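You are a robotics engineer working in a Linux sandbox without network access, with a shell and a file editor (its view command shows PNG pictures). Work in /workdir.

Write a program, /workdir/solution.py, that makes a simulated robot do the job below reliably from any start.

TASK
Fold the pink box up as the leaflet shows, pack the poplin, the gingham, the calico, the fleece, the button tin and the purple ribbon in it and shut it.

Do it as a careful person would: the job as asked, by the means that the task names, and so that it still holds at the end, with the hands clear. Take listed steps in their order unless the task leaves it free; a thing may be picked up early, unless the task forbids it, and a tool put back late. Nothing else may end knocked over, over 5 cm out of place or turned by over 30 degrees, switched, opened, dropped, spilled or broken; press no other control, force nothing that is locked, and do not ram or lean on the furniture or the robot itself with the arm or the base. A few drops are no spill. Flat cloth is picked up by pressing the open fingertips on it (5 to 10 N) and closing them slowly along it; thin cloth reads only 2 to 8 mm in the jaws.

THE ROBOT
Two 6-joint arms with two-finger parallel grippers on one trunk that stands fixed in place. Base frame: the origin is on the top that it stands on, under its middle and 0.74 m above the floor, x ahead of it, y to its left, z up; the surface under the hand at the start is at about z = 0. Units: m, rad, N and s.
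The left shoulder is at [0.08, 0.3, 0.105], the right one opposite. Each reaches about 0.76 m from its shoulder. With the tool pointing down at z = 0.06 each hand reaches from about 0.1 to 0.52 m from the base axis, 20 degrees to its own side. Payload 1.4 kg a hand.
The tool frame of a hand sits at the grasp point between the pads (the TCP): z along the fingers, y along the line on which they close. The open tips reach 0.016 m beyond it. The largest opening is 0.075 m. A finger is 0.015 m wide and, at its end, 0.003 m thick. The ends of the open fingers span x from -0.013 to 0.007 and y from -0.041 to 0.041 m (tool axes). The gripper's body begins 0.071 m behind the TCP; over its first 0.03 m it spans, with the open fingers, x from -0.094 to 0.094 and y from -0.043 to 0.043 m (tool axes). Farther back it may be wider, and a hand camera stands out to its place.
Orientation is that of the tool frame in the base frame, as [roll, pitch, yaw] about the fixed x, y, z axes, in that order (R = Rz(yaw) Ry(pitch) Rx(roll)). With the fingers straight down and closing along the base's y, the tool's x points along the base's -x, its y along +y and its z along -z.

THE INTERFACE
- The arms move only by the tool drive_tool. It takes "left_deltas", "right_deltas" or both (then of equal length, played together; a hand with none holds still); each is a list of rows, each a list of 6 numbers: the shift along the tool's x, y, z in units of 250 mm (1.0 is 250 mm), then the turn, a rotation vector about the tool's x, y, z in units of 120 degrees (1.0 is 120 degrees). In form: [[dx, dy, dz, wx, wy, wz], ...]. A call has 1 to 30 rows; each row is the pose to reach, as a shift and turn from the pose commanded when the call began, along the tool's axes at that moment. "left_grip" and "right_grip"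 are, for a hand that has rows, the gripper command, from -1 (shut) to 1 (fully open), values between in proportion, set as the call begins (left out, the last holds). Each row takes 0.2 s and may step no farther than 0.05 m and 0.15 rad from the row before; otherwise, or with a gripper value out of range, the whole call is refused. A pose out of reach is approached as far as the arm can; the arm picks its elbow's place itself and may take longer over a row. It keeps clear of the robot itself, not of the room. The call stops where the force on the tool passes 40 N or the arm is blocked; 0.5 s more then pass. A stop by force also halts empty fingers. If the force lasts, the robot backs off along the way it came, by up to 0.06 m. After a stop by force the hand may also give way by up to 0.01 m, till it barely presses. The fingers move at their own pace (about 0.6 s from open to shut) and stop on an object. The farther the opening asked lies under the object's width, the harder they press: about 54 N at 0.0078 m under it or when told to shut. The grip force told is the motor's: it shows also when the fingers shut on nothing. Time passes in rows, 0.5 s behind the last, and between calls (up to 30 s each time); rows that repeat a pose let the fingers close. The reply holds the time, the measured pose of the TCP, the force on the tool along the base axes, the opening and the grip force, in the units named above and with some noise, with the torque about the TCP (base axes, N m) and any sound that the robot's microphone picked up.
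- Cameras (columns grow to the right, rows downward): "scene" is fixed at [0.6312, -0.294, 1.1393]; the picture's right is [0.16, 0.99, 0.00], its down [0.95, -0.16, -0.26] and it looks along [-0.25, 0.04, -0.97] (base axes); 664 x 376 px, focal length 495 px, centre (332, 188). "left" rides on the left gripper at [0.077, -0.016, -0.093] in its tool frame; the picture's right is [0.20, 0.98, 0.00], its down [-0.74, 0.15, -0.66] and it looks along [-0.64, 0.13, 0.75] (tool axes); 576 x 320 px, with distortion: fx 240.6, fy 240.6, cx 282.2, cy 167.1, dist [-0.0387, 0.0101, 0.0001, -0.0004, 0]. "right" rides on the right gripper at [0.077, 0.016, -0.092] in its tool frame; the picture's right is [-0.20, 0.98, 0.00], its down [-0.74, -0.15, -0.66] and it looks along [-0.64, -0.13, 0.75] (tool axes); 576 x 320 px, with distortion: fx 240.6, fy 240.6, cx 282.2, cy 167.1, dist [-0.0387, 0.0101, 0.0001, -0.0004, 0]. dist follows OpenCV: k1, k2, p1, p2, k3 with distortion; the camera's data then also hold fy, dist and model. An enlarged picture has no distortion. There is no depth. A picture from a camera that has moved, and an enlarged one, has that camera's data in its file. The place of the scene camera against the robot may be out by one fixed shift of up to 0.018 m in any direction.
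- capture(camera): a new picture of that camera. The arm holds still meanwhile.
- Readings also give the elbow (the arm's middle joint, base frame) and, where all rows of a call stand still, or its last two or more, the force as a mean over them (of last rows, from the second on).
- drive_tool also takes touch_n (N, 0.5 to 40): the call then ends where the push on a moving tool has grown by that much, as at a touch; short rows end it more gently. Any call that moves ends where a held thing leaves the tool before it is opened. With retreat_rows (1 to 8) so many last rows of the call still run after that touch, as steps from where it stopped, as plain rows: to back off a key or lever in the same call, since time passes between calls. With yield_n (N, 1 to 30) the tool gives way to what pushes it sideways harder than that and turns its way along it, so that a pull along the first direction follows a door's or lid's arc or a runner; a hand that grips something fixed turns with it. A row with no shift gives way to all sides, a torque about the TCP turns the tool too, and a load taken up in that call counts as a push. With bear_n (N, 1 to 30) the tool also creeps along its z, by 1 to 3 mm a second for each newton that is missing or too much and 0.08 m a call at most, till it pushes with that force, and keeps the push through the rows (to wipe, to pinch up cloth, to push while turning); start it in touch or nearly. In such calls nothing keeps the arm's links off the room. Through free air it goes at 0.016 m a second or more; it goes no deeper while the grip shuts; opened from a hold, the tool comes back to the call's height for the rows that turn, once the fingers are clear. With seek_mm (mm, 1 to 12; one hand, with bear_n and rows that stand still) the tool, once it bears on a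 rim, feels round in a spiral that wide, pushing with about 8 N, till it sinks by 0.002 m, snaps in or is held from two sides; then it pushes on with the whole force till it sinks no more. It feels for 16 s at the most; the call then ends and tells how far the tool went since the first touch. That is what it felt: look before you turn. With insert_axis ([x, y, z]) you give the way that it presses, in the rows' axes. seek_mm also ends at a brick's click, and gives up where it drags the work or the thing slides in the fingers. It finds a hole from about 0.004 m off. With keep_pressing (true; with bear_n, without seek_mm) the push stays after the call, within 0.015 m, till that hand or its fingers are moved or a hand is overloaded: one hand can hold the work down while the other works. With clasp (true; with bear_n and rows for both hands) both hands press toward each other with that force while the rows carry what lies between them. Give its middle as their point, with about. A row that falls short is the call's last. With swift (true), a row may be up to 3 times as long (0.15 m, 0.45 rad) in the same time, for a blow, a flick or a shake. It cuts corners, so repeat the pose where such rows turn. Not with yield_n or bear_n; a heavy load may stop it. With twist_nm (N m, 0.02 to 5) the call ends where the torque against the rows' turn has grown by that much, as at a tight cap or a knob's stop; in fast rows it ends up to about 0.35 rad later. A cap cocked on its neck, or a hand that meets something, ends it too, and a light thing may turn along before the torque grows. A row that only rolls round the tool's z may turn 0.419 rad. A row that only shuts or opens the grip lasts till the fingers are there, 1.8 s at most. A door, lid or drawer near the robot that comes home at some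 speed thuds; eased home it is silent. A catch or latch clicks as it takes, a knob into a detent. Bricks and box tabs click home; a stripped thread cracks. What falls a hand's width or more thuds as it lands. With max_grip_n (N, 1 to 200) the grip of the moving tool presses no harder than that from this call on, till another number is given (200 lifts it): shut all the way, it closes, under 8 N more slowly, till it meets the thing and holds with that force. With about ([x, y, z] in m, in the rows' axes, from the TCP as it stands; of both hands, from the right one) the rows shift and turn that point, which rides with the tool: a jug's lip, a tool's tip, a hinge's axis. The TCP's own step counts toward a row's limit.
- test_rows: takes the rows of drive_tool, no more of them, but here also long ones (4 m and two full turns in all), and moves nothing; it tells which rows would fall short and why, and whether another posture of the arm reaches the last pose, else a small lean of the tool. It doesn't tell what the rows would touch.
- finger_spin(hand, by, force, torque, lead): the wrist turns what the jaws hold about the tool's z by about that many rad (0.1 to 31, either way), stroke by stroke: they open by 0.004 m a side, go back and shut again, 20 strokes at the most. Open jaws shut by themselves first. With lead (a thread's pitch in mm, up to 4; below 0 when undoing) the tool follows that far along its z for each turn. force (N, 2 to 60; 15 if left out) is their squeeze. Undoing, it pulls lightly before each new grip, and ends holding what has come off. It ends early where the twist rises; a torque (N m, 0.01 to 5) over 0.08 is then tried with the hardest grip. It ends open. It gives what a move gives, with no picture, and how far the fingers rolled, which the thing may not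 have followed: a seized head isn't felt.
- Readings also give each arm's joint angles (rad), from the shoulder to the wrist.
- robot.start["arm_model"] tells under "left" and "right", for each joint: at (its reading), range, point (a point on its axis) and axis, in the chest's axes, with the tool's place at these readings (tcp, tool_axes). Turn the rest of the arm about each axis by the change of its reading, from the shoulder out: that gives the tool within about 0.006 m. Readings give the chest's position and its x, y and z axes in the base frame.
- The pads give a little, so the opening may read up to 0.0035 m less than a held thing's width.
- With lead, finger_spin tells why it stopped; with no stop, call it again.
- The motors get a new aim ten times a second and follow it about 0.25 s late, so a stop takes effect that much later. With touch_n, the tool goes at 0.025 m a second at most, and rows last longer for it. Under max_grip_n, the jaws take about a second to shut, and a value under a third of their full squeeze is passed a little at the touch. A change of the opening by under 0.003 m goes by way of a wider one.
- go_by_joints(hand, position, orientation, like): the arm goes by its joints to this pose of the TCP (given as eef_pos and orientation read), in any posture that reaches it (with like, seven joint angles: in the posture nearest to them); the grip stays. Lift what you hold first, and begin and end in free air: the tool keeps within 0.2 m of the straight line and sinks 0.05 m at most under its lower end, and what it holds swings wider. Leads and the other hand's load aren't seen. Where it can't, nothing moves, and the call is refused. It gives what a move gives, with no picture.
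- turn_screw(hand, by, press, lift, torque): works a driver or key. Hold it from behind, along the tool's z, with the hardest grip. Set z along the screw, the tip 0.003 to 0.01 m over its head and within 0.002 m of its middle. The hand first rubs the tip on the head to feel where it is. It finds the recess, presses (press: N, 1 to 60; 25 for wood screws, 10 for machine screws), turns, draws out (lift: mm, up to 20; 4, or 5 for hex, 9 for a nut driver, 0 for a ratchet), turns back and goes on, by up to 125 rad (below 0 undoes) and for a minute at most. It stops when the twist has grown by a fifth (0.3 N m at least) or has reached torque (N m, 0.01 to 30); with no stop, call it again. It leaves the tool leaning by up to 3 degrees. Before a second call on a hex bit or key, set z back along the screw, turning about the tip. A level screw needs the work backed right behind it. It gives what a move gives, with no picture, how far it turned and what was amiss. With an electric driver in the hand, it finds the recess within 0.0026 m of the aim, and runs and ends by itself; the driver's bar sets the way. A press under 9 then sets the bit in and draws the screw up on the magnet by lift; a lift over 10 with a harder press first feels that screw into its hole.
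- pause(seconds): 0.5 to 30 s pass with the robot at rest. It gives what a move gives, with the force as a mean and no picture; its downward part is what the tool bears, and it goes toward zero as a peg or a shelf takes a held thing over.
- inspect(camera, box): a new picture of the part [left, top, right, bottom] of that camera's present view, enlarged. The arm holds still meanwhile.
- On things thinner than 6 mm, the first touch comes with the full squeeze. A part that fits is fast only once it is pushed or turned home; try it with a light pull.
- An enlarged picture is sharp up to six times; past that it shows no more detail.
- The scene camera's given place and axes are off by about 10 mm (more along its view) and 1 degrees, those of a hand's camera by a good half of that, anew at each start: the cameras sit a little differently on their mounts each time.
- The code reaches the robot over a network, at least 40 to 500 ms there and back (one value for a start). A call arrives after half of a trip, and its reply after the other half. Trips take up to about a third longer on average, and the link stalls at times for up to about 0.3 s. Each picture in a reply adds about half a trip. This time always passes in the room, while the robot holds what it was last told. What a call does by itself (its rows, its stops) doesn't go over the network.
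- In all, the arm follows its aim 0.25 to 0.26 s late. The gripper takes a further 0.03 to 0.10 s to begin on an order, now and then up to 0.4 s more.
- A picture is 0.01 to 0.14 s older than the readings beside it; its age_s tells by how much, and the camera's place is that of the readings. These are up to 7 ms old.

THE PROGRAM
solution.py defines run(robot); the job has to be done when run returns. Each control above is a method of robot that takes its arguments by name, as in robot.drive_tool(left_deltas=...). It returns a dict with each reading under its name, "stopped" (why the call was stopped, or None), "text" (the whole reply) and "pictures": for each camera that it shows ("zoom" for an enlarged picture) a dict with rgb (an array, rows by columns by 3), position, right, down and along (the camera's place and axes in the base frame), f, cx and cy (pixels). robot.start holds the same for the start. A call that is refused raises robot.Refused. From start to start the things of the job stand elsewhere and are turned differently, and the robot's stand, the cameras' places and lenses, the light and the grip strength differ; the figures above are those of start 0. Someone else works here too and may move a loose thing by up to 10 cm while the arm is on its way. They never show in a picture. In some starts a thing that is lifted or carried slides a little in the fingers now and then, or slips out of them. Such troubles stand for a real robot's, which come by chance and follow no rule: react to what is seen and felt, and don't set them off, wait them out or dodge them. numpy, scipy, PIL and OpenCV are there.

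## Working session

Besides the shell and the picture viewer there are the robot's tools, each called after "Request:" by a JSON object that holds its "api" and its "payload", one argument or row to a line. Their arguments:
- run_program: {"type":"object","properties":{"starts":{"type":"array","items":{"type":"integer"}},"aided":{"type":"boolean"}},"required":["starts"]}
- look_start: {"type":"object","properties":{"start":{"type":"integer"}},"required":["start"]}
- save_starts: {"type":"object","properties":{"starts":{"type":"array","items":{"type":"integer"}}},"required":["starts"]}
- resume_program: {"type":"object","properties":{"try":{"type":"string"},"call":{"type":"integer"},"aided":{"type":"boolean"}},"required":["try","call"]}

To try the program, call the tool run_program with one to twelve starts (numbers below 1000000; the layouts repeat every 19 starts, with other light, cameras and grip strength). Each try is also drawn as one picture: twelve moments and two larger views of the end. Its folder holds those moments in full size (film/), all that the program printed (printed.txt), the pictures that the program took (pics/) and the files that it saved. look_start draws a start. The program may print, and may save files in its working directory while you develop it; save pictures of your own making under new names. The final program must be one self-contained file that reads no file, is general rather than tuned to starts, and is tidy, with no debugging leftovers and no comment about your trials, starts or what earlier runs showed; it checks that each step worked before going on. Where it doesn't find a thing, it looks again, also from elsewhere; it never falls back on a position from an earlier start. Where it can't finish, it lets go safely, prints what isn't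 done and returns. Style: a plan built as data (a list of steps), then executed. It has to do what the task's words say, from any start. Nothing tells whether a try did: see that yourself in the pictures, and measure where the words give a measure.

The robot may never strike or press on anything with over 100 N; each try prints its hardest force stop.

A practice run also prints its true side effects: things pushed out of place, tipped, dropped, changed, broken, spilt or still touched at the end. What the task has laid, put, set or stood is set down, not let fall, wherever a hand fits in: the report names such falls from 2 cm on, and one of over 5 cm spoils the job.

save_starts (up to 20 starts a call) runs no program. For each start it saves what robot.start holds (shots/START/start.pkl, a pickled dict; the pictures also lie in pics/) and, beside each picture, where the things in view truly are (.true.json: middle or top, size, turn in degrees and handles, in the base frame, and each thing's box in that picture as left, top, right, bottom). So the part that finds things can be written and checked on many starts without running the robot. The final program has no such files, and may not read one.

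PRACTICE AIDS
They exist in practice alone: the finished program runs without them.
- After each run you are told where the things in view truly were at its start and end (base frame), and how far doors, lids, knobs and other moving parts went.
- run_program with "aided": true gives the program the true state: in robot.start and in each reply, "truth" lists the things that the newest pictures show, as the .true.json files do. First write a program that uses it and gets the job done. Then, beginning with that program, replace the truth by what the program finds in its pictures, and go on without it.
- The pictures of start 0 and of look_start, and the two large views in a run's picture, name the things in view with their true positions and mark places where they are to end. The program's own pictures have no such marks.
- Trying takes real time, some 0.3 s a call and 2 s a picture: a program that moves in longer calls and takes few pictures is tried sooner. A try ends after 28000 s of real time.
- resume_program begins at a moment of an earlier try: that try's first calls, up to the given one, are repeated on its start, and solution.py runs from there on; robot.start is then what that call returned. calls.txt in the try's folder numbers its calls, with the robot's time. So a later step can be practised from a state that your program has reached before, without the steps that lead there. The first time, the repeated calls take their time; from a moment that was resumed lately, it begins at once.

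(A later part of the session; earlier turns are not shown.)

```bash
cd /workdir && cat src/j_job.py src/k_plan.py; cat dev/mk.sh dev/harness.py dev/lg.sh dev/off.py dev/ed.py
```

```text
# ---------------------------------------------------------------- the job

SURE = 0.6      # the share of the box's outline that the pictures have to confirm


def viewpoints(arm, target, above=80):
    """Poses from which the hand's camera looks at a point, from different sides."""
    for back, spin in itertools.product((0.1, 0.17, 0.04), (0, 45, -45, 90, -90)):
        R = arm.facing(target, 5, spin)
        T = arm.within_reach(pose(target * LEVEL + back * unit(R[:, 0] * LEVEL) + Z * max(125, above + 16) * MM, R))
        if arm.slack(T) > 0.03 and apply(T, HAND_HULL)[:, 0].min() > min(0.16, target[0] - 0.07):
            yield T


class Job:
    """The steps of the work. Each looks at what is there, can be tried again, and checks its effect."""

    def __init__(self, robot):
        self.body = Body(robot)
        self.left, self.right = self.body.arms
        self.table = Table(self.right.foot)
        self.box = None

    # ---- getting about

    @property
    def headroom(self):
        return max(50, self.box.rim()[:, 2].max() / MM + 25) if self.box else 50

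    def travel(self, arm, T, **options):
        self.body.travel(arm, T, self.headroom, **options)

    def park(self, arm):
        place = arm.foot * LEVEL + rot(Z * (-45 if arm is self.right else 10)) @ vec(0.35, 0, 0.12)
        T = arm.within_reach(pose(place, arm.facing(place, 5)))
        if apart(arm.goal, T)[0] > 0.02:
            self.body.travel(arm, T, max(self.headroom, 90))

    def let_go(self):
        """Open the jaws a little, and draw the hands straight back."""
        for arm in self.body.arms:
            if apply(arm.goal, TIP)[2] < self.headroom * MM:
                self.body.relax(arm)
                self.body.move(arm, [arm.now], gap=min(OPEN, arm.gap + 20), rest=3, max_grip_n=200)
                self.body.move(arm, [arm.within_reach(raised(arm.goal @ pose(mm(0, 0, -45)), 5))], step=15)

    # ---- looking

    def calibrate(self):
        """Find the flat blank, and fit the arms and the cameras to what the hands see of it."""
        body = self.body
        for arm in body.arms:
            self.park(arm)
        before = body.picture()
        T, share = find_blank(before)
        if share < 0.3:
            before = self.picture_with_arm_aside()
            T, share = find_blank(before)
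        first = Box(T).fitted([before], {}, 5)[0]
        seen = []
        for arm, count in ((self.right, 12), (self.left, 9)):
            pictures = []
            for P in calibration_poses(arm, T, count):
                self.travel(arm, P, gap=OPEN)
                pictures.append(body.picture(arm))
            self.park(arm)
            scene = body.picture()
            if apart(first.T, first.fitted([scene], {}, 20)[0].T)[0] > 3 * MM:
                raise Failed("the blank has been moved")
            if arm is self.right:
                T = roughly_placed(pictures, T)
            fit_arm(arm, pictures, T)
            seen += pictures
        body.scene_camera = scene.camera = before.camera = scene_camera(scene, T)
        self.box = Box(T)
        self.travel(self.right, next(viewpoints(self.right, vec(0.52, -0.4, 0))))
        self.table.update(seen + [scene, body.picture(), body.picture(self.right)], self.box)

    def look(self, doubt=None, moved=15):
        """Find the box again, and how far the creases that are in doubt are folded."""
        arm = self.right
        for T in itertools.islice(viewpoints(arm, self.box.T[:3, 3], self.headroom), 3):
            self.travel(arm, T, gap=OPEN)
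            pictures = [self.body.picture(), self.body.picture(arm)]
            box, share = self.box.fitted(pictures, doubt or {}, moved)
            if share < SURE:
                box, share = self.box.searched(pictures).fitted(pictures, doubt or {}, moved)
            if share >= SURE:
                self.box = box
                return
        raise Failed("the box is not to be seen as it should be")

    def come_to_box(self, arm, T, gap):
        """Bring a hand to the start of its work, and make sure that the box has stayed where it was."""
        self.travel(arm, T, gap=gap)
        box, share = self.box.fitted([self.body.picture(), self.body.picture(arm)], {}, 15)
        shift, turn = apart(box.T, self.box.T)
        if shift > 7 * MM or turn > 3 or share < SURE / 2:
            raise Failed("the box has moved")

    def expect(self, name, least, most=105):
        if not least <= self.box.angles[name] <= most:
            raise Failed(f"the {name} stands at {self.box.angles[name]:.0f} degrees")

    # ---- moving the box

    def slide(self, way, spots=FLOOR_SPOTS, spins=range(-90, 270, 45)):
        arm = self.right
        poses = easiest(arm, slides(arm, way, spots, spins))
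        self.come_to_box(arm, poses[0], OPEN)
        self.body.move(arm, poses[:-2], step=15, turn=5, rest=1)
        self.body.move(arm, poses[-2:])
        self.park(arm)
        self.box = Box(find_blank(self.body.picture())[0])
        self.look()

    def turn_blank(self, angle):
        """Turn the flat blank by one of its wings, or first shift it to where there is room for that."""
        def room_needed(spot):
            way = swivel(self.box, spot, angle)
            return self.table.clearing(map(Box, way), [apply(T, spot) for T in way])

        spot = min(WING_SPOTS, key=lambda spot: norm(room_needed(spot)))
        if norm(room_needed(spot)) > 0.012:
            self.slide(self.table.way(self.box, pose(room_needed(spot)) @ self.box.T))
        else:
            self.slide(swivel(self.box, spot, angle), [spot], (0, 180))

    def slide_to_edge(self):
        """Slide the flat blank till its front half hangs over the table's edge."""
        goal = self.table.clear_place(self.box.at(flat(self.table.edge, -0.33, 90)))
        for _ in range(16):
            miss, turn = (goal - self.box.T)[:3, 3], wrap(90 - yaw_of(self.box.T))
            if abs(turn) > (7 if norm(miss) < 0.06 else 4):
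                self.turn_blank(np.clip(turn, -40, 40))
            elif abs(miss[0]) > 0.008 or abs(miss[1]) > 0.025:
                self.slide(self.table.way(self.box, pose(miss) @ self.box.T))
            else:
                return
        raise Failed("the blank does not follow the fingertips")

    def pinch(self, arm, plan):
        body = self.body
        self.come_to_box(arm, plan.approach[0], plan.gap)
        body.move(arm, plan.approach[1:], step=15, rest=1)
        body.move(arm, plan.work[:1], gap=0, rest=4)
        if not 0.8 < arm.gap < 5:
            raise Failed("the jaws have missed the card")
        body.move(arm, plan.work[1:], step=25, turn=6, rest=1)
        if plan.dwell:
            body.wait(plan.dwell)
        if arm.gap < 0.8:
            raise Failed("the card has slipped from the jaws")
        self.box = plan.result
        body.move(arm, plan.back, step=25, rest=1)
        body.grip(arm, 22)
        body.move(arm, [arm.within_reach(T) for T in plan.retreat])

    def bring(self, station):
        """Carry the box to where the arms can do the next thing, unless it lies about there."""
        for _ in range(4):
            goal = self.table.clear_place(self.box.at(flat(*station)))
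            shift, turn = apart(self.box.T, goal)
            if shift < 0.02 and turn < 6:
                return
            way = self.table.way(self.box, goal, share=1 / (turn // 72 + 1))
            self.pinch(self.right, easiest(self.right, carries(self.right, self.box, way)))
            self.look()
        raise Failed("the box does not go where it is carried")

    # ---- folding

    def fold(self, name, least, planner, *arguments):
        arm = self.left if name == "left wing" else self.right
        plan = easiest(arm, planner(arm, self.box, *arguments))
        doubt = {crease: 15 for crease, angle in plan.result.angles.items() if angle != self.box.angles[crease]}
        if arm is self.left:
            self.park(self.right)
        self.pinch(arm, plan)
        self.park(self.left)
        self.look(doubt, moved=25)
        self.expect(name, least)

    def follow(self, arm, strokes, step):
        self.come_to_box(arm, *strokes.steps[0])
        for T, gap in strokes.steps[1:]:
            with contextlib.suppress(Slipped):      # card that only brushes both pads counts as held
                self.body.move(arm, [T], gap=gap, step=step, turn=4, rest=1)

    def roll(self):
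        """Roll the front wall over the ears, down to the floor."""
        arm, body = self.right, self.body
        self.follow(arm, easiest(arm, rolls(arm, self.box)), step=8)
        body.grip(arm, 0)
        thickness = arm.gap
        body.grip(arm, 24)
        body.move(arm, [raised(arm.goal, 60)])
        if not 6 < thickness < 11:
            raise Failed("the front wall does not lie round the ears")
        self.box = self.box.changed(dict.fromkeys(("front wall", "wall top", "inner wall", "left side", "right side",
                                                   "left front ear", "right front ear"), 90))
        self.look()

    def seat_wall(self):
        """Stroke down the rolled wall with a light grip, till both of its tabs have clicked into the floor."""
        arm, body = self.right, self.body
        above, high, low = easiest(arm, wall_strokes(arm, self.box))
        self.come_to_box(arm, above, 30)
        for squeeze in (5, 8, 12):
            body.move(arm, [high], step=15)
            with contextlib.suppress(Slipped):
                body.grip(arm, 0, max_grip_n=squeeze)
                body.move(arm, [low], step=6, rest=5)
            body.grip(arm, 24, max_grip_n=200)
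            if body.clicks >= 2:
                break
        body.move(arm, [high, above], step=15)
        self.look()
        if body.clicks < 2:
            raise Failed("the front wall's tabs have not clicked home")

    # ---- shutting the lid

    def swing_lid(self, cage):
        """The left hand holds the tray down while the right one brings the lid over it."""
        body, left, right = self.body, self.left, self.right
        swing, hold = easiest(right, swings(right, self.box, cage), 0.06), easiest(left, holds(left, self.box), 0.06)
        self.come_to_box(right, swing[0], OPEN)
        self.come_to_box(left, hold[0], 50)
        body.move(left, hold[1:], step=12, rest=1)
        body.move(right, swing[1:], step=12, rest=1)
        body.settle(right, cage.start)
        body.move(left, [hold[1], hold[0], moved_along(self.box, hold[0], -130, 0, 10)], step=15)

    def tuck_wings(self):
        """With the jaws astride the lid's side edges, the hands press the wings in and lower the lid."""
        body, left = self.body, self.left
        self.look({"back wall": 8, "lid": 3, "left wing": 8, "right wing": 8})
        cage = [easiest(arm, cages(arm, self.box), 0.06) for arm in body.arms]
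        self.swing_lid(cage[1])
        above = raised(cage[0].start, 20)
        body.move(left, left.swing_to(left.goal, moved_along(self.box, above, -100, 0, 0)) + [above], gap=OPEN, step=20)
        body.settle(left, above)
        body.move(left, [cage[0].start], step=10)
        for poses in zip(cage[0].work, cage[1].work):
            body.move_together(body.arms, [poses], step=5, turn=2, rest=1)
        self.box = self.box.changed({"back wall": 88, "lid": 65, "left wing": 87, "right wing": 87})
        self.park(left)
        self.look({"back wall": 4, "lid": 15, "left wing": 20, "right wing": 20, "flap": 8}, moved=25)
        self.expect("left wing", 75, 125)
        self.expect("right wing", 75, 125)

    def shut(self):
        """Draw the flap in behind the front wall, and press the lid home."""
        arm, body = self.right, self.body
        self.follow(arm, easiest(arm, flap_tucks(arm, self.box)), step=5)
        way = easiest(arm, presses(arm, apply(self.box.T, mm(0, -45, 42)), 8, self.box.T[:3, 0]))
        body.move(arm, arm.swing_to(arm.goal, way[0]), gap=60)
        body.move(arm, way[1:2], step=6, rest=1)
        if arm.lag(way[3])[2] > 7:
            raise Failed("the lid does not go down")
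        body.move(arm, way[2:3], step=6, rest=1)
        body.wait(20)
        body.move(arm, way[3:], step=10)
        self.box = self.box.changed(dict.fromkeys(("back wall", "lid", "flap", "left wing", "right wing"), 90))
        self.look({"lid": 8})


# ---------------------------------------------------------------- the plan

PLAN = [
    ("find the blank", Job.calibrate),
    ("slide the blank to the table's edge", Job.slide_to_edge),
    ("lift the left side", Job.fold, "left side", 45, side_lifts, "left side"),
    ("lift the right side", Job.fold, "right side", 45, side_lifts, "right side"),
    ("", Job.bring, (0.41, -0.33, 90)),
    ("fold the left side up", Job.fold, "left side", 80, side_folds, "left side"),
    ("fold the right side up", Job.fold, "right side", 80, side_folds, "right side"),
    ("", Job.bring, (0.35, -0.39, 185)),
    ("turn the right front ear in", Job.fold, "right front ear", 75, ear_folds, "right front ear"),
    ("turn the left front ear in", Job.fold, "left front ear", 75, ear_folds, "left front ear"),
    ("", Job.bring, (0.35, -0.39, 185)),
    ("lift the front wall", Job.fold, "front wall", 15, front_wall_bends),
    ("fold the front wall up", Job.fold, "front wall", 38, front_wall_folds),
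    ("bend the front wall over", Job.fold, "wall top", 20, wall_top_folds),
    ("roll the front wall in", Job.roll),
    ("seat the front wall", Job.seat_wall),
    ("", Job.bring, (0.38, -0.33, 150)),
    ("turn the right back ear in", Job.fold, "right back ear", 75, ear_folds, "right back ear"),
    ("turn the left back ear in", Job.fold, "left back ear", 75, ear_folds, "left back ear"),
    ("", Job.bring, (0.421, -0.308, 138)),
    ("raise the back wall", Job.fold, "back wall", 28, back_wall_bends),
    ("fold the flap", Job.fold, "flap", 78, lid_edge_folds, "flap", 150, 15),
    ("", Job.bring, (0.35, -0.3, 200)),
    ("", Job.bring, (0.31, -0.17, 268)),
    ("fold the right wing", Job.fold, "right wing", 38, lid_edge_folds, "right wing", 97, 1),
    ("fold the left wing", Job.fold, "left wing", 38, lid_edge_folds, "left wing", 97, 1),
    ("tuck the wings in", Job.tuck_wings),
    ("shut the lid", Job.shut),
]


def carry_out(job, action, *arguments):
    action(job, *arguments)


#!/bin/bash
cd /workdir; cat src/[a-y]_*.py dev/harness.py $@ > solution.py; python3 -m py_compile solution.py
import builtins, pickle, glob, os, traceback, sys
np.set_printoptions(precision=2,suppress=True,linewidth=220)
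def log(*a):
    with open('log.txt','a') as f: builtins.print(*[round(float(x),2) if isinstance(x,(float,np.floating)) else x for x in a],file=f)
AB={'left side':'LS','right side':'RS','left front ear':'LFE','right front ear':'RFE','front wall':'FW','wall top':'WT','inner wall':'IW','left back ear':'LBE','right back ear':'RBE','back wall':'BW','lid':'LID','left wing':'LW','right wing':'RW','flap':'FL'}
TN={'left wing':'left lid wing','right wing':'right lid wing','flap':'lid flap'}
class Spy:
    n=0; truth={}; fresh=set(); job=None; k=0
    def __init__(s,robot): s.r=robot; s.start=robot.start; s.Refused=robot.Refused
    def __getattr__(s,k):
        def f(**kw):
            r=getattr(s.r,k)(**kw); Spy.n+=1
            if k=='drive_tool': Spy.fresh=set()
            if r.get('truth'): Spy.truth={**Spy.truth,**{t['name']:t for t in r['truth']}}; Spy.fresh|={t['name'] for t in r['truth']}
            if r.get('stopped'): log('STOP',Spy.n,r['stopped'][:150])
            for l in r['text'].split('\n'):
                if 'out of reach' in l or 'sound' in l or 'click' in l or 'thud' in l: log('NOTE',Spy.n,l[:200])
            return r
        return f
def tang(n):
    k='pink box '+TN.get(n,n); return Spy.truth[k]['now'] if k in Spy.fresh else None
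def tr():
    t=Spy.truth.get('pink box'); s='T[%.0f %.0f %s %s]'%(t['centre'][0]*1e3,t['centre'][1]*1e3,t['yaw'],t['tilt']) if t and 'pink box' in Spy.fresh else ''
    return s+''.join(' %s%.0f'%(a,tang(n)) for n,a in AB.items() if tang(n) is not None and abs(tang(n))>1.5)
def est(b,names=AB):
    return 'E[%.0f %.0f %.1f]'%(*b.T[:2,3]*1e3,yaw_of(b.T))+''.join(' %s%.0f'%(AB[n],b.angles[n]) for n in names)
v1=lambda v:'('+' '.join('%.0f'%x for x in v)+')'
def show(arm,tag='',T=None):
    B=Spy.job.box.T if Spy.job.box else np.eye(4); T=arm.goal if T is None else T
    log('   .',Spy.n,tag,arm.side[0],'tip',v1(apply(inv(B)@arm.now,TIP)*1e3),'lag',v1(B[:3,:3].T@arm.lag(T)),'F',v1(B[:3,:3].T@arm.force),'gap %.1f'%arm.gap,tr())
def draw(box,pic,tag=''):
    im=np.ascontiguousarray(np.clip(pic.rgb,0,255).astype(np.uint8)[...,::-1]); fr=box.frames()
    for n,p in PANELS.items():
        c=in_front(pic.camera,apply(fr[n],p.outline))
        if len(c)>2: cv2.polylines(im,[np.int32(16*pic.project(c)[0])],True,(255,0,0),1,cv2.LINE_AA,4)
    return im
def pack_pic(p): return dict(rgb=np.clip(p.rgb+.5,0,255).astype(np.uint8),f=p.f,cx=p.centre[0]+.5,cy=p.centre[1]+.5,position=p.camera[:3,3],right=p.camera[:3,0],down=p.camera[:3,1],along=p.camera[:3,2])
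def caller(k=2): return sys._getframe(k).f_code.co_name
_fitted=Box.fitted
def _fit(self,pictures,doubt,moved):
    b,share=_fitted(self,pictures,doubt,moved); c=caller(); log(' fit' if c!='come_to_box' else '  chk',Spy.n,'%.2f'%share,'d%.0f/%.1f'%(apart(b.T,self.T)[0]*1e3,apart(b.T,self.T)[1]),est(b,doubt),'|',tr())
    for i,p in enumerate(pictures): cv2.imwrite('fit_%04d_%d.jpg'%(Spy.n,i),draw(b,p))
    pickle.dump(dict(T=self.T,angles=self.angles,doubt=doubt,moved=moved,by=c,pics=[pack_pic(p) for p in pictures],truth={n:tang(n) for n in AB},things={k:Spy.truth[k] for k in Spy.fresh},out=(b.T,b.angles)),open('fit_%04d.pkl'%Spy.n,'wb'))
    return b,share
Box.fitted=_fit
_mt=Body.move_together
def _move(self,arms,way,*a,**k):
    c=caller(); c=caller(3) if c=='move' else c
    try: _mt(self,arms,way,*a,**k)
    finally:
        if c!='travel':
            if c in globals().get('WATCH',()): self.robot.capture(camera='scene'); self.robot.capture(camera=arms[0].side)
            for arm in arms: show(arm,c)
Body.move_together=_move
_fa=fit_arm
def fit_arm(arm,pictures,T):
    f=_fa(arm,pictures,T); log(' cal',arm.side,(len(f.fun)-22)//6,np.round(f.x,1),'rms %.2f'%np.sqrt(np.mean(f.fun**2))); return f
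_up=Table.update
def _update(self,pictures,box):
    pickle.dump(dict(pics=[pack_pic(p) for p in pictures],T=box.T,angles=box.angles,things=Spy.truth),open('table_%04d.pkl'%Spy.n,'wb'))
    _up(self,pictures,box); log(' edge %.3f'%self.edge); cv2.imwrite('map_%04d.png'%Spy.n,np.dstack([self.bare*255,(self.clearance>0)*255,(self.clearance>.02)*128]).astype(np.uint8).transpose(1,0,2))
Table.update=_update
_fi=Failed.__init__
def _failed(self,*a): _fi(self,*a); log('FAILED',Spy.n,caller(),*a)
Failed.__init__=_failed
_ez=easiest
def easiest(arm,ways,*a):
    n=[0]
    def count():
        for w in ways: n[0]+=1; yield w
    w=_ez(arm,count(),*a); log('  way',getattr(ways,'__name__',''),arm.side,n[0],'%.2f'%ease(arm,w)); return w
def why(arm,Ts): log('# why',[(round(float(arm.slack(T)),2),int(np.argmin(np.minimum(arm.joints(T)-JOINT_LOW,JOINT_HIGH-arm.joints(T))))+1) for T in Ts])
def checkpoint(job,i,name):
    robot=job.body.robot; r=robot.pause(seconds=0.5); job.body.robot=None
    pickle.dump((i,Spy.n,Spy.truth,flatten(job)),open('state_%s_%s.pkl'%(r['clock'],r['right_eef_pos'][0]),'wb')); job.body.robot=robot
    log('==',i,name,'call',Spy.n,'t',r['clock'])
def flatten(job):
    d={k:v for k,v in job.__dict__.items() if k not in('body','left','right','box','table')}
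    return d,job.left.__dict__,job.right.__dict__,job.box.__dict__,{k:v for k,v in job.body.__dict__.items() if k not in('left','right','arms','robot')},{k:v for k,v in job.table.__dict__.items() if k!='cells'}
def restore(robot):
    fs=sorted(glob.glob('/workdir/runs/*/state_*.pkl'),key=lambda f:(abs(float(f.split('state_')[1].split('_')[0])-robot.start['clock'])+100*abs(float(f[:-4].split('_')[-1])-robot.start['right_eef_pos'][0]),-os.path.getmtime(f)))
    log('resumed',fs[0][14:],robot.start['clock']); return unflatten(fs[0],robot)
def unflatten(f,robot=None):
    i,Spy.n,Spy.truth,(d,l,r,b,bd,tb)=pickle.load(open(f,'rb'))
    def mk(c,d): o=c.__new__(c); o.__dict__.update(d); return o
    job=mk(Job,d); job.left,job.right,job.box,job.body=mk(Arm,l),mk(Arm,r),mk(Box,b),mk(Body,bd); job.table=Table(job.right.foot); job.table.__dict__.update(tb)
    job.body.robot=robot; job.body.left,job.body.right=job.body.arms=job.left,job.right
    return job,i+1
def run(robot):
    robot=Spy(robot)
    job,first=restore(robot) if robot.start.get('clock',0)>1 else (Job(robot),0)
    Spy.job=job
    try:
        for i,step in enumerate(PLAN[:globals().get('LAST',99)+1]):
            if i>=(globals().get('FIRST') or first if first else 0):
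                carry_out(job,*step[1:])
                checkpoint(job,i,step[0])
    except Exception: log('Trace',' < '.join('%s:%s'%(f.name,f.lineno) for f in traceback.extract_tb(sys.exc_info()[2])[:0:-1]),traceback.format_exc().splitlines()[-1])
#!/bin/bash
# lg.sh [run-glob] [sed script]: the log of a run, without the move lines unless V=1
cd /workdir; for d in $( [ -n "$1" ] && ls -d runs/$1* || ls -dt runs/* | head -1); do echo $d; ( [ -n "$V" ] && cat $d/log.txt || grep -v '^   \.' $d/log.txt ) | sed "$2" | cut -c1-200; done
exec(open('/workdir/dev/load.py').read())
import os
_h=open('/workdir/dev/harness.py').read(); exec(_h[:_h.index('_fitted=Box.fitted')]); exec(_h[_h.index('def why'):_h.index('def run(')])
def log(*a): print(*a)
def state(run,call):
    f=[f for f in glob.glob(f'/workdir/runs/{run}*/state_*.pkl') if pickle.load(open(f,'rb'))[1]==call][0]; return unflatten(f)[0]
def why(arm,Ts):
    o=[]
    for T in Ts:
        q=arm.joints(T); m=np.minimum(q-JOINT_LOW,JOINT_HIGH-q); s=arm.slack(T); o.append((round(float(s),2),'post' if s<m.min()-1e-9 else 'J%d'%(m.argmin()+1),len(o)))
    return min(o)
exec(open('/workdir/dev/clash.py').read())
def sub(f,a,b):
    import glob; f=glob.glob('/workdir/src/'+f+'_*.py')[0] if len(f)==1 else f
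    s=open(f).read(); assert s.count(a)==1,(f,a,s.count(a)); open(f,'w').write(s.replace(a,b))
```

```bash
cd /workdir && cat > dev/x_none.py <<'E'
WATCH=('tuck_wings','swing_lid','shut','follow')
E
dev/mk.sh dev/x_none.py; cat dev/load.py; ls dev old
```

```text
import glob,pickle,json,time,sys
for _f in sorted(glob.glob('/workdir/src/[a-y]_*.py')): exec(compile(open(_f).read(),_f,'exec'))
np.set_printoptions(precision=2,suppress=True,linewidth=200)
dev:
cal1.pkl
clash.py
dry.py
ed.py
fitk.py
harness.py
last.sh
lg.sh
lib0.py
lib1.py
load.py
mk.sh
off.py
rect1.py
sheet.py
st.py
t1.py
t2.py
top.py
x_none.py

old:
cal1.py
cal2.py
cal3.py
cal4.py
cal5.py
cal6.py
e1.py
e2.py
e3.py
e4.py
e5.py
e6.py
e7.py
f_job2.py
harness1.py
p0.py
p1.py
p2.py
p3.py
p4.py
p5.py
q1.py
q2.py
q3.py
src1
x1.py
x2.py
x3.py
y1.py
y2.py
y3.py
y4.py
y5.py
y6.py
z1.py
z2.py
z3.py
z4.py
z5.py
z6.py
z7.py
```

Request:
{"api": "resume_program", "payload": {
  "try": "077_start0",
  "call": 502,
  "aided": true
}}

```text
start 0: the program ran to its end; ended at 1385 s after 129 calls; force stops 0; side effects: kit gingham on the floor; picture: runs/079_start0/film.png
truly, at the start (base frame, m): pink box middle [0.357, -0.29, 0.002], turned -179.0 degrees; poplin middle [0.311, 0.153, 0.016], turned -5.0 degrees; pink box inside top [0.357, -0.292, 0.003], turned -179.0 degrees; gingham middle [0.421, 0.137, 0.016], turned -10.0 degrees; calico middle [0.3, 0.076, 0.016], turned -11.0 degrees; fleece middle [0.411, 0.06, 0.016], turned -6.0 degrees; button tin middle [0.296, -0.003, 0.017], turned -8.0 degrees; purple ribbon middle [0.395, -0.016, 0.017], turned -8.0 degrees; pink box left side middle [0.479, -0.289, 0.002], turned to 0.0 degrees (shut 90.0, open 0.0); pink box back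 wall middle [0.358, -0.382, 0.002], turned to -0.0 degrees (shut 90.0, open 0.0); pink box front wall middle [0.356, -0.199, 0.002], turned to -0.0 degrees (shut 90.0, open 0.0); pink box left back ear middle [0.479, -0.379, 0.002], turned to 0.0 degrees (shut 90.0, open 0.0); pink box left front ear middle [0.477, -0.197, 0.002], turned to 0.0 degrees (shut 90.0, open 0.0); pink box wall top middle [0.356, -0.176, 0.002], turned to -0.0 degrees (shut 90.0, open 0.0); pink box inner wall middle [0.356, -0.154, 0.002], turned to 0.0 degrees (shut 90.0, open 0.0); pink box right side middle [0.236, -0.292, 0.002], turned to 0.0 degrees (shut 90.0, open 0.0)
truly, at the end (base frame, m): pink box middle [0.276, 0.033, 0.01], turned -156.0 degrees; poplin middle [0.322, 0.178, 0.016], turned 7.0 degrees; pink box inside top [0.276, 0.032, 0.011], turned -156.0 degrees; gingham middle [0.678, 0.158, -0.732], turned 175.0 degrees; calico middle [0.404, 0.15, 0.016], turned 20.0 degrees; fleece middle [0.484, 0.053, 0.01], turned -43.0 degrees; button tin middle [0.435, 0.09, 0.017], turned 22.0 degrees; purple ribbon middle [0.434, -0.038, 0.017], turned -31.0 degrees; pink box lid flap middle [0.337, -0.101, 0.165], turned to 72.9 degrees (shut 90.0, open 0.0); pink box lid middle [0.33, -0.085, 0.095], turned to 24.2 degrees (shut 90.0, open 0.0); pink box right lid wing middle [0.229, -0.121, 0.102], turned to 51.3 degrees (shut 90.0, open 0.0); pink box left lid wing middle [0.418, -0.033, 0.103], turned to 69.9 degrees (shut 90.0, open 0.0); pink box back wall middle [0.312, -0.045, 0.022], turned to 40.0 degrees (shut 90.0, open 0.0); pink box right back ear middle [0.232, -0.062, 0.03], turned to 88.0 degrees (shut 90.0, open 0.0); pink box left front ear middle [0.318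, 0.128, 0.03], turned to 89.5 degrees (shut 90.0, open 0.0); pink box left back ear middle [0.377, 0.003, 0.029], turned to 87.2 degrees (shut 90.0, open 0.0)
truly, parts that move: pink box left side turns from 90 (shut) to 0 (open) degrees: 0 at the start, 0 to 88.8 on the way, 88.4 at the end; pink box back wall turns from 90 (shut) to 0 (open) degrees: -0 at the start, -0.5 to 77.1 on the way, 40 at the end; pink box front wall turns from 90 (shut) to 0 (open) degrees: -0 at the start, -0 to 90 on the way, 89.3 at the end; pink box left back ear turns from 90 (shut) to 0 (open) degrees: 0 at the start, -15.2 to 146.8 on the way, 87.2 at the end; pink box left front ear turns from 90 (shut) to 0 (open) degrees: 0 at the start, 0 to 89.5 on the way, 89.5 at the end; pink box wall top turns from 90 (shut) to 0 (open) degrees: -0 at the start, -0 to 82.4 on the way, 81.7 at the end; pink box inner wall turns from 90 (shut) to 0 (open) degrees: 0 at the start, 0 to 110.5 on the way, 97.2 at the end; pink box right side turns from 90 (shut) to 0 (open) degrees: 0 at the start, 0 to 88.7 on the way, 88.3 at the end
```

```bash
cd /workdir && V=1 dev/lg.sh 079 | cut -c1-170 | head -120
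```

```text
runs/079_start0
resumed 077_start0/state_1125.8_0.2705.pkl 1125.8
  way carries right 2 0.21
  chk 506 0.94 d1/0.1 E[348 -301 -160.0] | T[340 -293 -159.0 0] LS88 LFE90 FW89 WT82 IW97 LBE87 RBE88 BW36
   . 507 pinch r tip (-103 -2 19) lag (0 -2 2) F (0 -0 2) gap 30.4 T[340 -293 -159.0 0] LS88 LFE90 FW89 WT82 IW97 LBE87 BW36
   . 508 pinch r tip (-102 -2 18) lag (0 -2 1) F (-0 -0 0) gap 2.2 T[341 -293 -159.0 2] LS88 LFE90 FW89 WT82 IW97 LBE87 BW36
   . 509 pinch r tip (-44 -228 21) lag (0 -1 -1) F (-1 -0 -0) gap 2.2 T[301 -168 -91.0 2] LS88 LFE90 FW89 WT82 IW97 LBE87 BW36
   . 510 pinch r tip (-104 -1 19) lag (-1 -1 1) F (-0 0 0) gap 2.2 T[301 -168 -91.0 2] LS88 LFE90 FW89 WT82 IW97 LBE87 BW36
   . 511 grip r tip (-103 -1 18) lag (-1 -1 1) F (-1 1 0) gap 22.0 T[302 -167 -91.0 0] LS88 LFE90 FW89 WT82 IW97 LBE87 BW36
   . 512 pinch r tip (-104 -0 59) lag (2 -0 -2) F (0 -0 -0) gap 22.0 T[302 -167 -91.0 0] LS88 LFE90 FW89 WT82 IW97 LBE87 BW36
 fit 516 0.90 d2/0.3 E[312 -174 -91.7] | T[302 -167 -91.0 0] RS88 LFE90 RFE90 FW89 WT82 IW97 RBE88 BW36
== 23  call 517 t 1155.5
  way lid_edge_folds right 1 0.36
  chk 521 0.83 d0/0.3 E[312 -174 -92.0] | T[302 -167 -91.0 0] RS88 RFE90 WT82 LBE87 RBE88 BW36 FL90
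   . 522 pinch r tip (109 153 71) lag (1 -1 -1) F (1 0 -0) gap 41.8 T[302 -167 -91.0 0] RS88 LBE87 RBE88 BW36 FL90
   . 523 pinch r tip (108 151 73) lag (-1 -3 1) F (1 0 0) gap 1.9 T[299 -161 -91.0 2] RS88 LBE87 RBE88 BW35 RW32 FL90
   . 524 pinch r tip (90 147 83) lag (-4 -1 2) F (1 -2 1) gap 1.9 T[303 -161 -92.0 0] RS88 LBE87 RBE88 BW34 RW94 FL90
   . 526 pinch r tip (107 149 80) lag (-1 -0 1) F (-0 -1 -0) gap 1.9 T[300 -166 -90.0 0] RS88 LBE87 RBE88 BW35 RW53 FL90
   . 527 grip r tip (107 149 80) lag (-1 -0 1) F (-0 -1 0) gap 22.0 T[300 -166 -90.0 0] RS88 LBE87 RBE88 BW35 RW51 FL90
   . 528 pinch r tip (129 132 98) lag (-1 -1 -4) F (-1 -3 -1) gap 22.0 T[300 -166 -90.0 0] RS88 WT82 LBE87 RBE88 BW35 RW51 FL90
 fit 532 0.90 d3/1.0 E[311 -173 -90.8] RW56 | T[300 -166 -90.0 0] LS88 RS88 RFE90 FW89 WT82 IW97 RBE88 BW35 RW51
== 24 fold the right wing call 533 t 1189.9
  way lid_edge_folds left 4 0.31
  chk 539 0.80 d1/0.4 E[311 -172 -91.2] | T[300 -166 -90.0 0] LS88 LBE87 RBE88 BW35 FL90
   . 540 pinch l tip (-110 155 72) lag (-1 1 0) F (-2 -2 0) gap 41.8 T[300 -166 -90.0 0] LS88 LBE87 RBE88 BW35 FL90
   . 541 pinch l tip (-108 154 75) lag (0 0 3) F (-1 -1 1) gap 1.9 T[300 -173 -91.0 0] LS88 LBE87 RBE88 BW35 LW32 FL90
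   . 542 pinch l tip (-90 147 84) lag (4 0 2) F (-4 -3 -1) gap 1.9 T[300 -174 -89.0 1] LS88 LBE87 RBE88 BW35 LW94 FL90
   . 544 pinch l tip (-106 152 80) lag (3 3 2) F (2 2 1) gap 1.9 T[301 -173 -90.0 0] LS88 LBE87 RBE88 BW35 LW52 FL90
   . 545 grip l tip (-108 151 78) lag (1 1 -0) F (-0 -0 -0) gap 22.0 T[301 -173 -90.0 0] LS88 LBE87 RBE88 BW35 LW52 FL90
   . 546 pinch l tip (-128 134 103) lag (2 2 1) F (1 0 1) gap 22.0 T[301 -173 -90.0 0] LS88 LBE87 RBE88 BW35 LW52 FL90
 fit 552 0.91 d7/0.1 E[311 -180 -90.8] LW59 | T[301 -173 -90.0 0] RS88 RFE90 FW89 WT82 IW97 RBE88 BW35 RW51
== 25 fold the left wing call 553 t 1243.5
 fit 557 0.92 d0/0.1 E[311 -180 -90.7] BW36 LID-1 LW59 RW56 | T[301 -173 -90.0 0] RS88 RFE90 FW89 WT82 IW97 RBE88 BW35 RW51
  way cages left 1 0.47
  way cages right 2 0.22
  way swings right 3 0.19
  way holds left 1 0.31
  chk 561 0.89 d1/0.1 E[310 -180 -90.7] | T[301 -173 -90.0 0] RS88 LBE87 RBE88 BW35 LW52 RW51 FL90
  chk 566 0.87 d1/0.1 E[310 -180 -90.8] | T[301 -173 -90.0 0] LS88 FW89 WT82 IW97 LBE87 BW35 RW51 FL90
   . 569 swing_lid l tip (-63 -54 40) lag (6 7 21) F (-3 -1 5) gap 49.9 T[301 -173 -90.0 0] LS88 FW89 WT82 IW97 LBE87 RW51 FL90
   . 573 swing_lid r tip (90 -6 90) lag (-1 11 5) F (1 1 2) gap 74.7 T[300 -173 -90.0 0] LS88 RS88 FW89 WT82 IW97 LW50 RW50 FL90
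   . 574 settle r tip (89 -8 89) lag (-2 9 4) F (0 2 3) gap 74.7 T[300 -173 -90.0 0] LS88 RS88 FW89 WT82 IW97 LW49 RW49 FL90
   . 575 settle r tip (89 -16 86) lag (-2 1 1) F (-1 2 2) gap 74.7 T[300 -173 -90.0 0] LS88 RS88 FW89 WT82 IW97 LW41 RW41 FL90
   . 576 settle r tip (89 -17 85) lag (-2 0 1) F (0 3 3) gap 74.7 T[300 -173 -90.0 0] LS88 RS88 FW89 WT82 IW97 LW40 RW40 FL90
   . 579 swing_lid l tip (-191 -70 87) lag (1 0 -1) F (1 1 0) gap 49.9 T[296 -174 -92.0 0] RS88 RFE90 WT82 RBE91 LID55 LW38 RW38 FL90
   . 583 tuck_wings l tip (-91 -16 106) lag (-1 1 0) F (0 1 1) gap 75.0 T[295 -174 -92.0 0] LS88 RS88 RFE90 RBE91 LID56 LW38 RW38 FL90
   . 586 tuck_wings l tip (-91 -16 88) lag (-1 1 3) F (1 0 1) gap 75.0 T[295 -174 -92.0 0] LS88 RS88 LFE90 RFE90 LID56 LW38 RW38 FL90
   . 589 tuck_wings l tip (-92 -16 86) lag (-1 1 1) F (-0 -0 -0) gap 75.0 T[294 -174 -92.0 0] LS88 RS88 LFE90 RFE90 LID56 LW38 RW38 FL90
   . 589 tuck_wings r tip (89 -25 85) lag (-1 -8 -1) F (-0 1 2) gap 74.7 T[294 -174 -92.0 0] LS88 RS88 LFE90 RFE90 LID56 LW38 RW38 FL90
   . 592 tuck_wings l tip (-85 -16 84) lag (-14 -2 -6) F (-3 -1 0) gap 75.0 T[292 -173 -93.0 0] LS88 RS88 LFE90 RFE90 LID55 LW39 RW38 FL90
   . 592 tuck_wings r tip (82 -24 85) lag (7 -8 -3) F (4 2 3) gap 74.7 T[292 -173 -93.0 0] LS88 RS88 LFE90 RFE90 LID55 LW39 RW38 FL90
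   . 595 tuck_wings l tip (-82 -9 94) lag (-14 -6 -9) F (-3 -0 -1) gap 75.0 T[292 -171 -93.0 0] LS88 RS88 LFE90 RFE90 LID50 LW54 RW45 FL90
   . 595 tuck_wings r tip (80 -15 94) lag (8 -9 -6) F (2 2 2) gap 75.0 T[292 -171 -93.0 0] LS88 RS88 LFE90 RFE90 LID50 LW54 RW45 FL90
   . 598 tuck_wings l tip (-78 -5 96) lag (-18 -4 -11) F (-1 1 -0) gap 75.0 T[291 -169 -93.0 0] LS88 RS88 LFE90 RBE89 LID48 LW70 RW53 FL90
   . 598 tuck_wings r tip (75 -11 97) lag (10 -8 -7) F (3 1 1) gap 75.0 T[291 -169 -93.0 0] LS88 RS88 LFE90 RBE89 LID48 LW70 RW53 FL90
   . 601 tuck_wings l tip (-72 -5 96) lag (-19 -5 -13) F (-4 0 1) gap 75.0 T[291 -167 -93.0 0] LS88 RS88 LFE90 RFE90 RBE89 LID48 LW88 RW60 FL90
   . 601 tuck_wings r tip (70 -9 98) lag (13 -7 -8) F (4 2 1) gap 75.0 T[291 -167 -93.0 0] LS88 RS88 LFE90 RFE90 RBE89 LID48 LW88 RW60 FL90
   . 604 tuck_wings l tip (-69 -4 97) lag (-24 -4 -13) F (-4 -1 -1) gap 75.0 T[291 -164 -92.0 0] LS88 RS88 RFE90 RBE89 LID48 LW99 RW64 FL90
   . 604 tuck_wings r tip (65 -8 98) lag (15 -5 -8) F (4 1 1) gap 75.0 T[291 -164 -92.0 0] LS88 RS88 RFE90 RBE89 LID48 LW99 RW64 FL90
   . 607 tuck_wings l tip (-59 -10 91) lag (-14 3 -3) F (-3 -0 3) gap 75.0 T[291 -163 -92.0 0] LS88 RS88 RFE90 WT82 LID52 LW116 RW64 FL90
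   . 607 tuck_wings r tip (63 -11 91) lag (13 5 2) F (4 3 7) gap 75.0 T[291 -163 -92.0 0] LS88 RS88 RFE90 WT82 LID52 LW116 RW64 FL90
   . 610 tuck_wings l tip (-53 -10 85) lag (-8 12 12) F (-6 -0 6) gap 75.0 T[290 -162 -91.0 0] LS88 RS88 RFE90 WT82 RBE89 LID51 LW128 RW64 FL90
   . 610 tuck_wings r tip (63 -10 86) lag (13 14 18) F (10 1 20) gap 75.0 T[290 -162 -91.0 0] LS88 RS88 RFE90 WT82 RBE89 LID51 LW128 RW64 FL90
   . 613 tuck_wings l tip (-71 -22 74) lag (6 3 9) F (-0 0 1) gap 75.0 T[256 -163 -103.0 0] LS88 RS88 LFE90 WT82 RBE89 LID49 LW85 RW52 FL89
   . 613 tuck_wings r tip (76 -30 67) lag (-0 -5 2) F (0 1 2) gap 74.7 T[256 -163 -103.0 0] LS88 RS88 LFE90 WT82 RBE89 LID49 LW85 RW52 FL89
   . 616 tuck_wings l tip (-81 -25 110) lag (1 -1 -2) F (-1 -1 -0) gap 75.0 T[195 -133 -114.0 7] LS88 RS88 LFE90 WT82 LBE88 RBE88 BW61 LID35 LW74 RW51 FL89
   . 616 tuck_wings r tip (83 -38 108) lag (1 -14 -5) F (0 1 0) gap 74.7 T[195 -133 -114.0 7] LS88 RS88 LFE90 WT82 LBE88 RBE88 BW61 LID35 LW74 RW51 FL89
 fit 621 0.10 d104/5.9 E[241 -103 -84.8] BW87 LID72 LW63 RW87 FL85 | T[204 -83 -113.0 3] RS88 RFE90 LBE87 RBE88 BW50 LID31 LW70 RW51 FL89
 fit 621 0.35 d6/9.3 E[240 -106 -120.1] BW92 LID55 LW87 RW95 FL68 | T[204 -83 -113.0 3] RS88 RFE90 LBE87 RBE88 BW50 LID31 LW70 RW51 FL89
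 fit 626 0.07 d23/0.5 E[333 -174 -91.3] BW90 LID86 LW87 RW86 FL85 | T[311 73 -174.0 10] RS88 LBE87 RBE88 BW38 LID22 LW70 RW55 FL73
 fit 626 0.07 d12/5.4 E[323 -69 -135.3] BW88 LID57 LW86 RW92 FL86 | T[311 73 -174.0 10] RS88 LBE87 RBE88 BW38 LID22 LW70 RW55 FL73
 fit 631 0.03 d28/0.5 E[284 -175 -91.2] BW90 LID58 LW87 RW87 FL82 | T[276 33 -156.0 0] LFE90 LBE87 RBE88 BW40 LID24 LW70 RW51 FL73
 fit 631 0.27 d34/13.1 E[281 19 -137.7] BW87 LID76 LW66 RW71 FL85 | T[276 33 -156.0 0] LFE90 LBE87 RBE88 BW40 LID24 LW70 RW51 FL73
FAILED 631 look the box is not to be seen as it should be
Trace look:1197 < tuck_wings:1355 < carry_out:1410 <run_path>.Failed: the box is not to be seen as it should be
```

View /workdir/runs/079_start0/film.png

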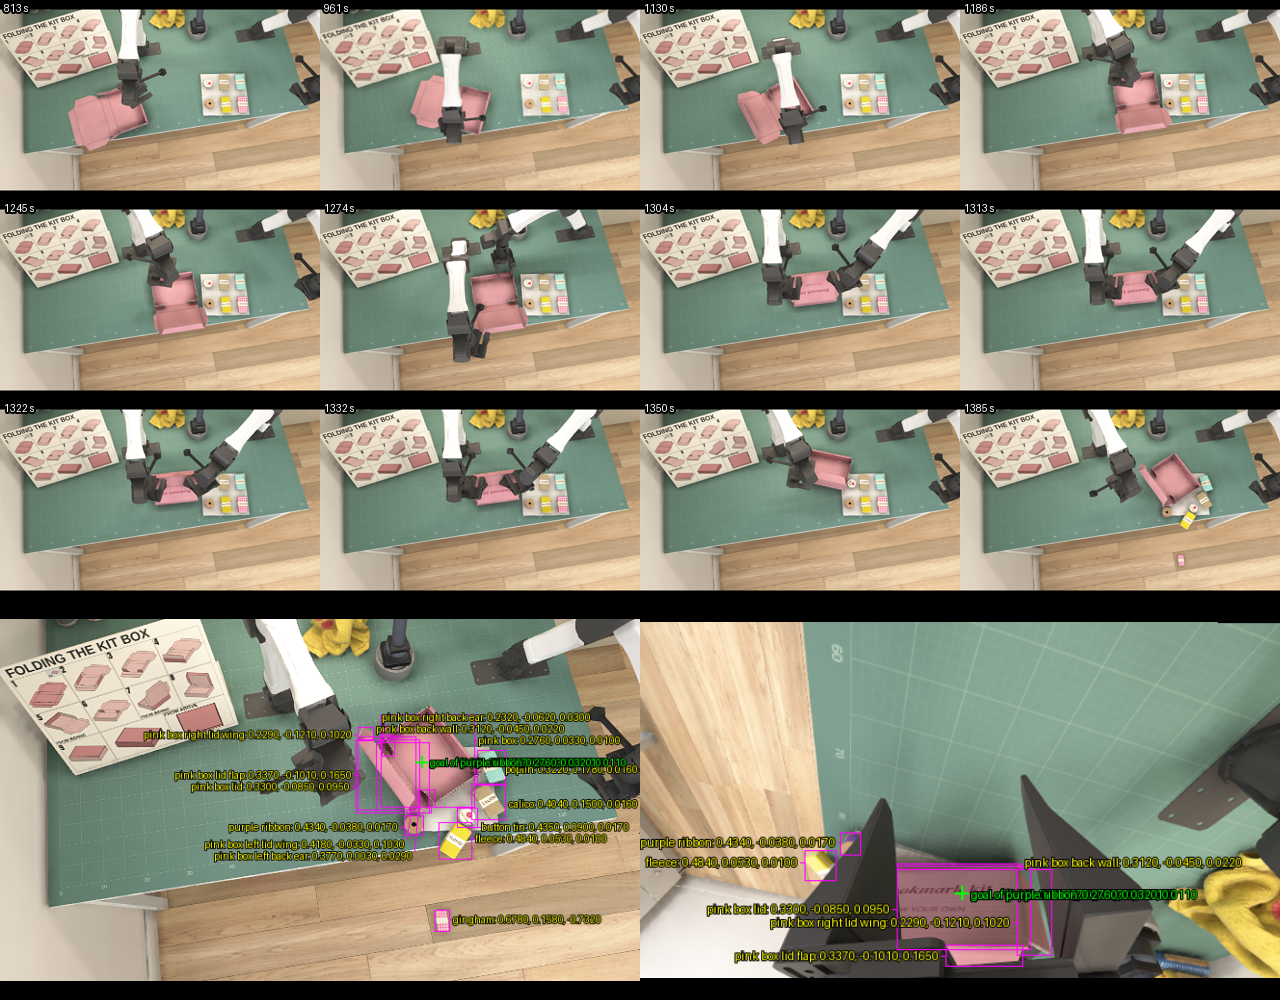

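```bash
cd /workdir && ls -lt old | head -24; grep -l -i "wing" old/*.py; for r in $(ls -d runs/0[4-6]*); do echo -n "$r: "; grep -o -h -E "(LW|RW) ?[0-9]+" $r/log.txt $r/printed.txt 2>/dev/null | tr -d ' ' | awk '{k=substr($0,1,2); v=substr($0,3)+0; if(v>m[k])m[k]=v; l[k]=v} END{print "max",m["LW"],m["RW"],"last",l["LW"],l["RW"]}'; done
```

```text
total 172
-rw-r--r-- 1 agent agent 5129 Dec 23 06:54 harness1.py
drwxr-xr-x 2 agent agent 4096 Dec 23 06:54 src1
-rw-r--r-- 1 agent agent 2982 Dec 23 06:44 q3.py
-rw-r--r-- 1 agent agent 2884 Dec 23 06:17 q2.py
-rw-r--r-- 1 agent agent 2559 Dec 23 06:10 q1.py
-rw-r--r-- 1 agent agent 1476 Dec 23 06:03 p5.py
-rw-r--r-- 1 agent agent 1815 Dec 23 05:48 p3.py
-rw-r--r-- 1 agent agent 1464 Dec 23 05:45 p4.py
-rw-r--r-- 1 agent agent 2551 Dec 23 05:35 p2.py
-rw-r--r-- 1 agent agent 1897 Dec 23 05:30 p1.py
-rw-r--r-- 1 agent agent 1501 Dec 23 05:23 p0.py
-rw-r--r-- 1 agent agent 3385 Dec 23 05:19 z6.py
-rw-r--r-- 1 agent agent 1473 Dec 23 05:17 z7.py
-rw-r--r-- 1 agent agent 2107 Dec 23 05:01 z5.py
-rw-r--r-- 1 agent agent 2878 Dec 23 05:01 z1.py
-rw-r--r-- 1 agent agent 2043 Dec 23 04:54 z3.py
-rw-r--r-- 1 agent agent  646 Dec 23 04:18 z4.py
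-rw-r--r-- 1 agent agent 5163 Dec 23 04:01 z2.py
-rw-r--r-- 1 agent agent 2024 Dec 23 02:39 y5.py
-rw-r--r-- 1 agent agent  928 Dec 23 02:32 y6.py
-rw-r--r-- 1 agent agent 1261 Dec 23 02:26 y3.py
-rw-r--r-- 1 agent agent 1461 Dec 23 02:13 y4.py
-rw-r--r-- 1 agent agent 2817 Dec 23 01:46 y2.py
old/harness1.py
old/p2.py
old/p3.py
old/p5.py
old/q1.py
old/q2.py
old/q3.py
old/z1.py
old/z4.py
old/z5.py
old/z6.py
old/z7.py
runs/040_start15: max 89 88 last 89 88
runs/041_start15: max 89 88 last 89 88
runs/042_start15: max 89 88 last 89 75
runs/043_start15: max 89 91 last 89 88
runs/044_start15: max 89 88 last 89 88
runs/045_start15: max 89 88 last 89 88
runs/046_start15: max 89 88 last 89 88
runs/047_start15: max 89 88 last 89 88
runs/048_start15: max 89 88 last 89 88
runs/049_start15: max 89 88 last 89 88
runs/050_start15: max 149 148 last 89 89
runs/051_start15: max 89 89 last 89 89
runs/052_start15: max 89 89 last 89 89
runs/053_start15: max 97 64 last 55 45
runs/054_start15: max 54 45 last 54 45
runs/055_start15: max   last  
runs/056_start15: max 54 45 last 48 44
runs/057_start15: max 79 100 last 57 58
runs/058_start15: max 55  last 54 
runs/059_start15: max 55 46 last 43 42
runs/060_start15: max 54 46 last 54 45
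runs/061_start15: max   last  
runs/062_start15: max 55 46 last 55 45
runs/063_start15: max 61 52 last 55 45
runs/064_start15: max 60 55 last 35 27
runs/065_start15: max 107 90 last 85 87
runs/066_start15: max 94 94 last 53 50
runs/067_start15: max 90 104 last 86 86
runs/068_start15: max 87 87 last 87 87
runs/069_start15: max 87 87 last 87 87
```

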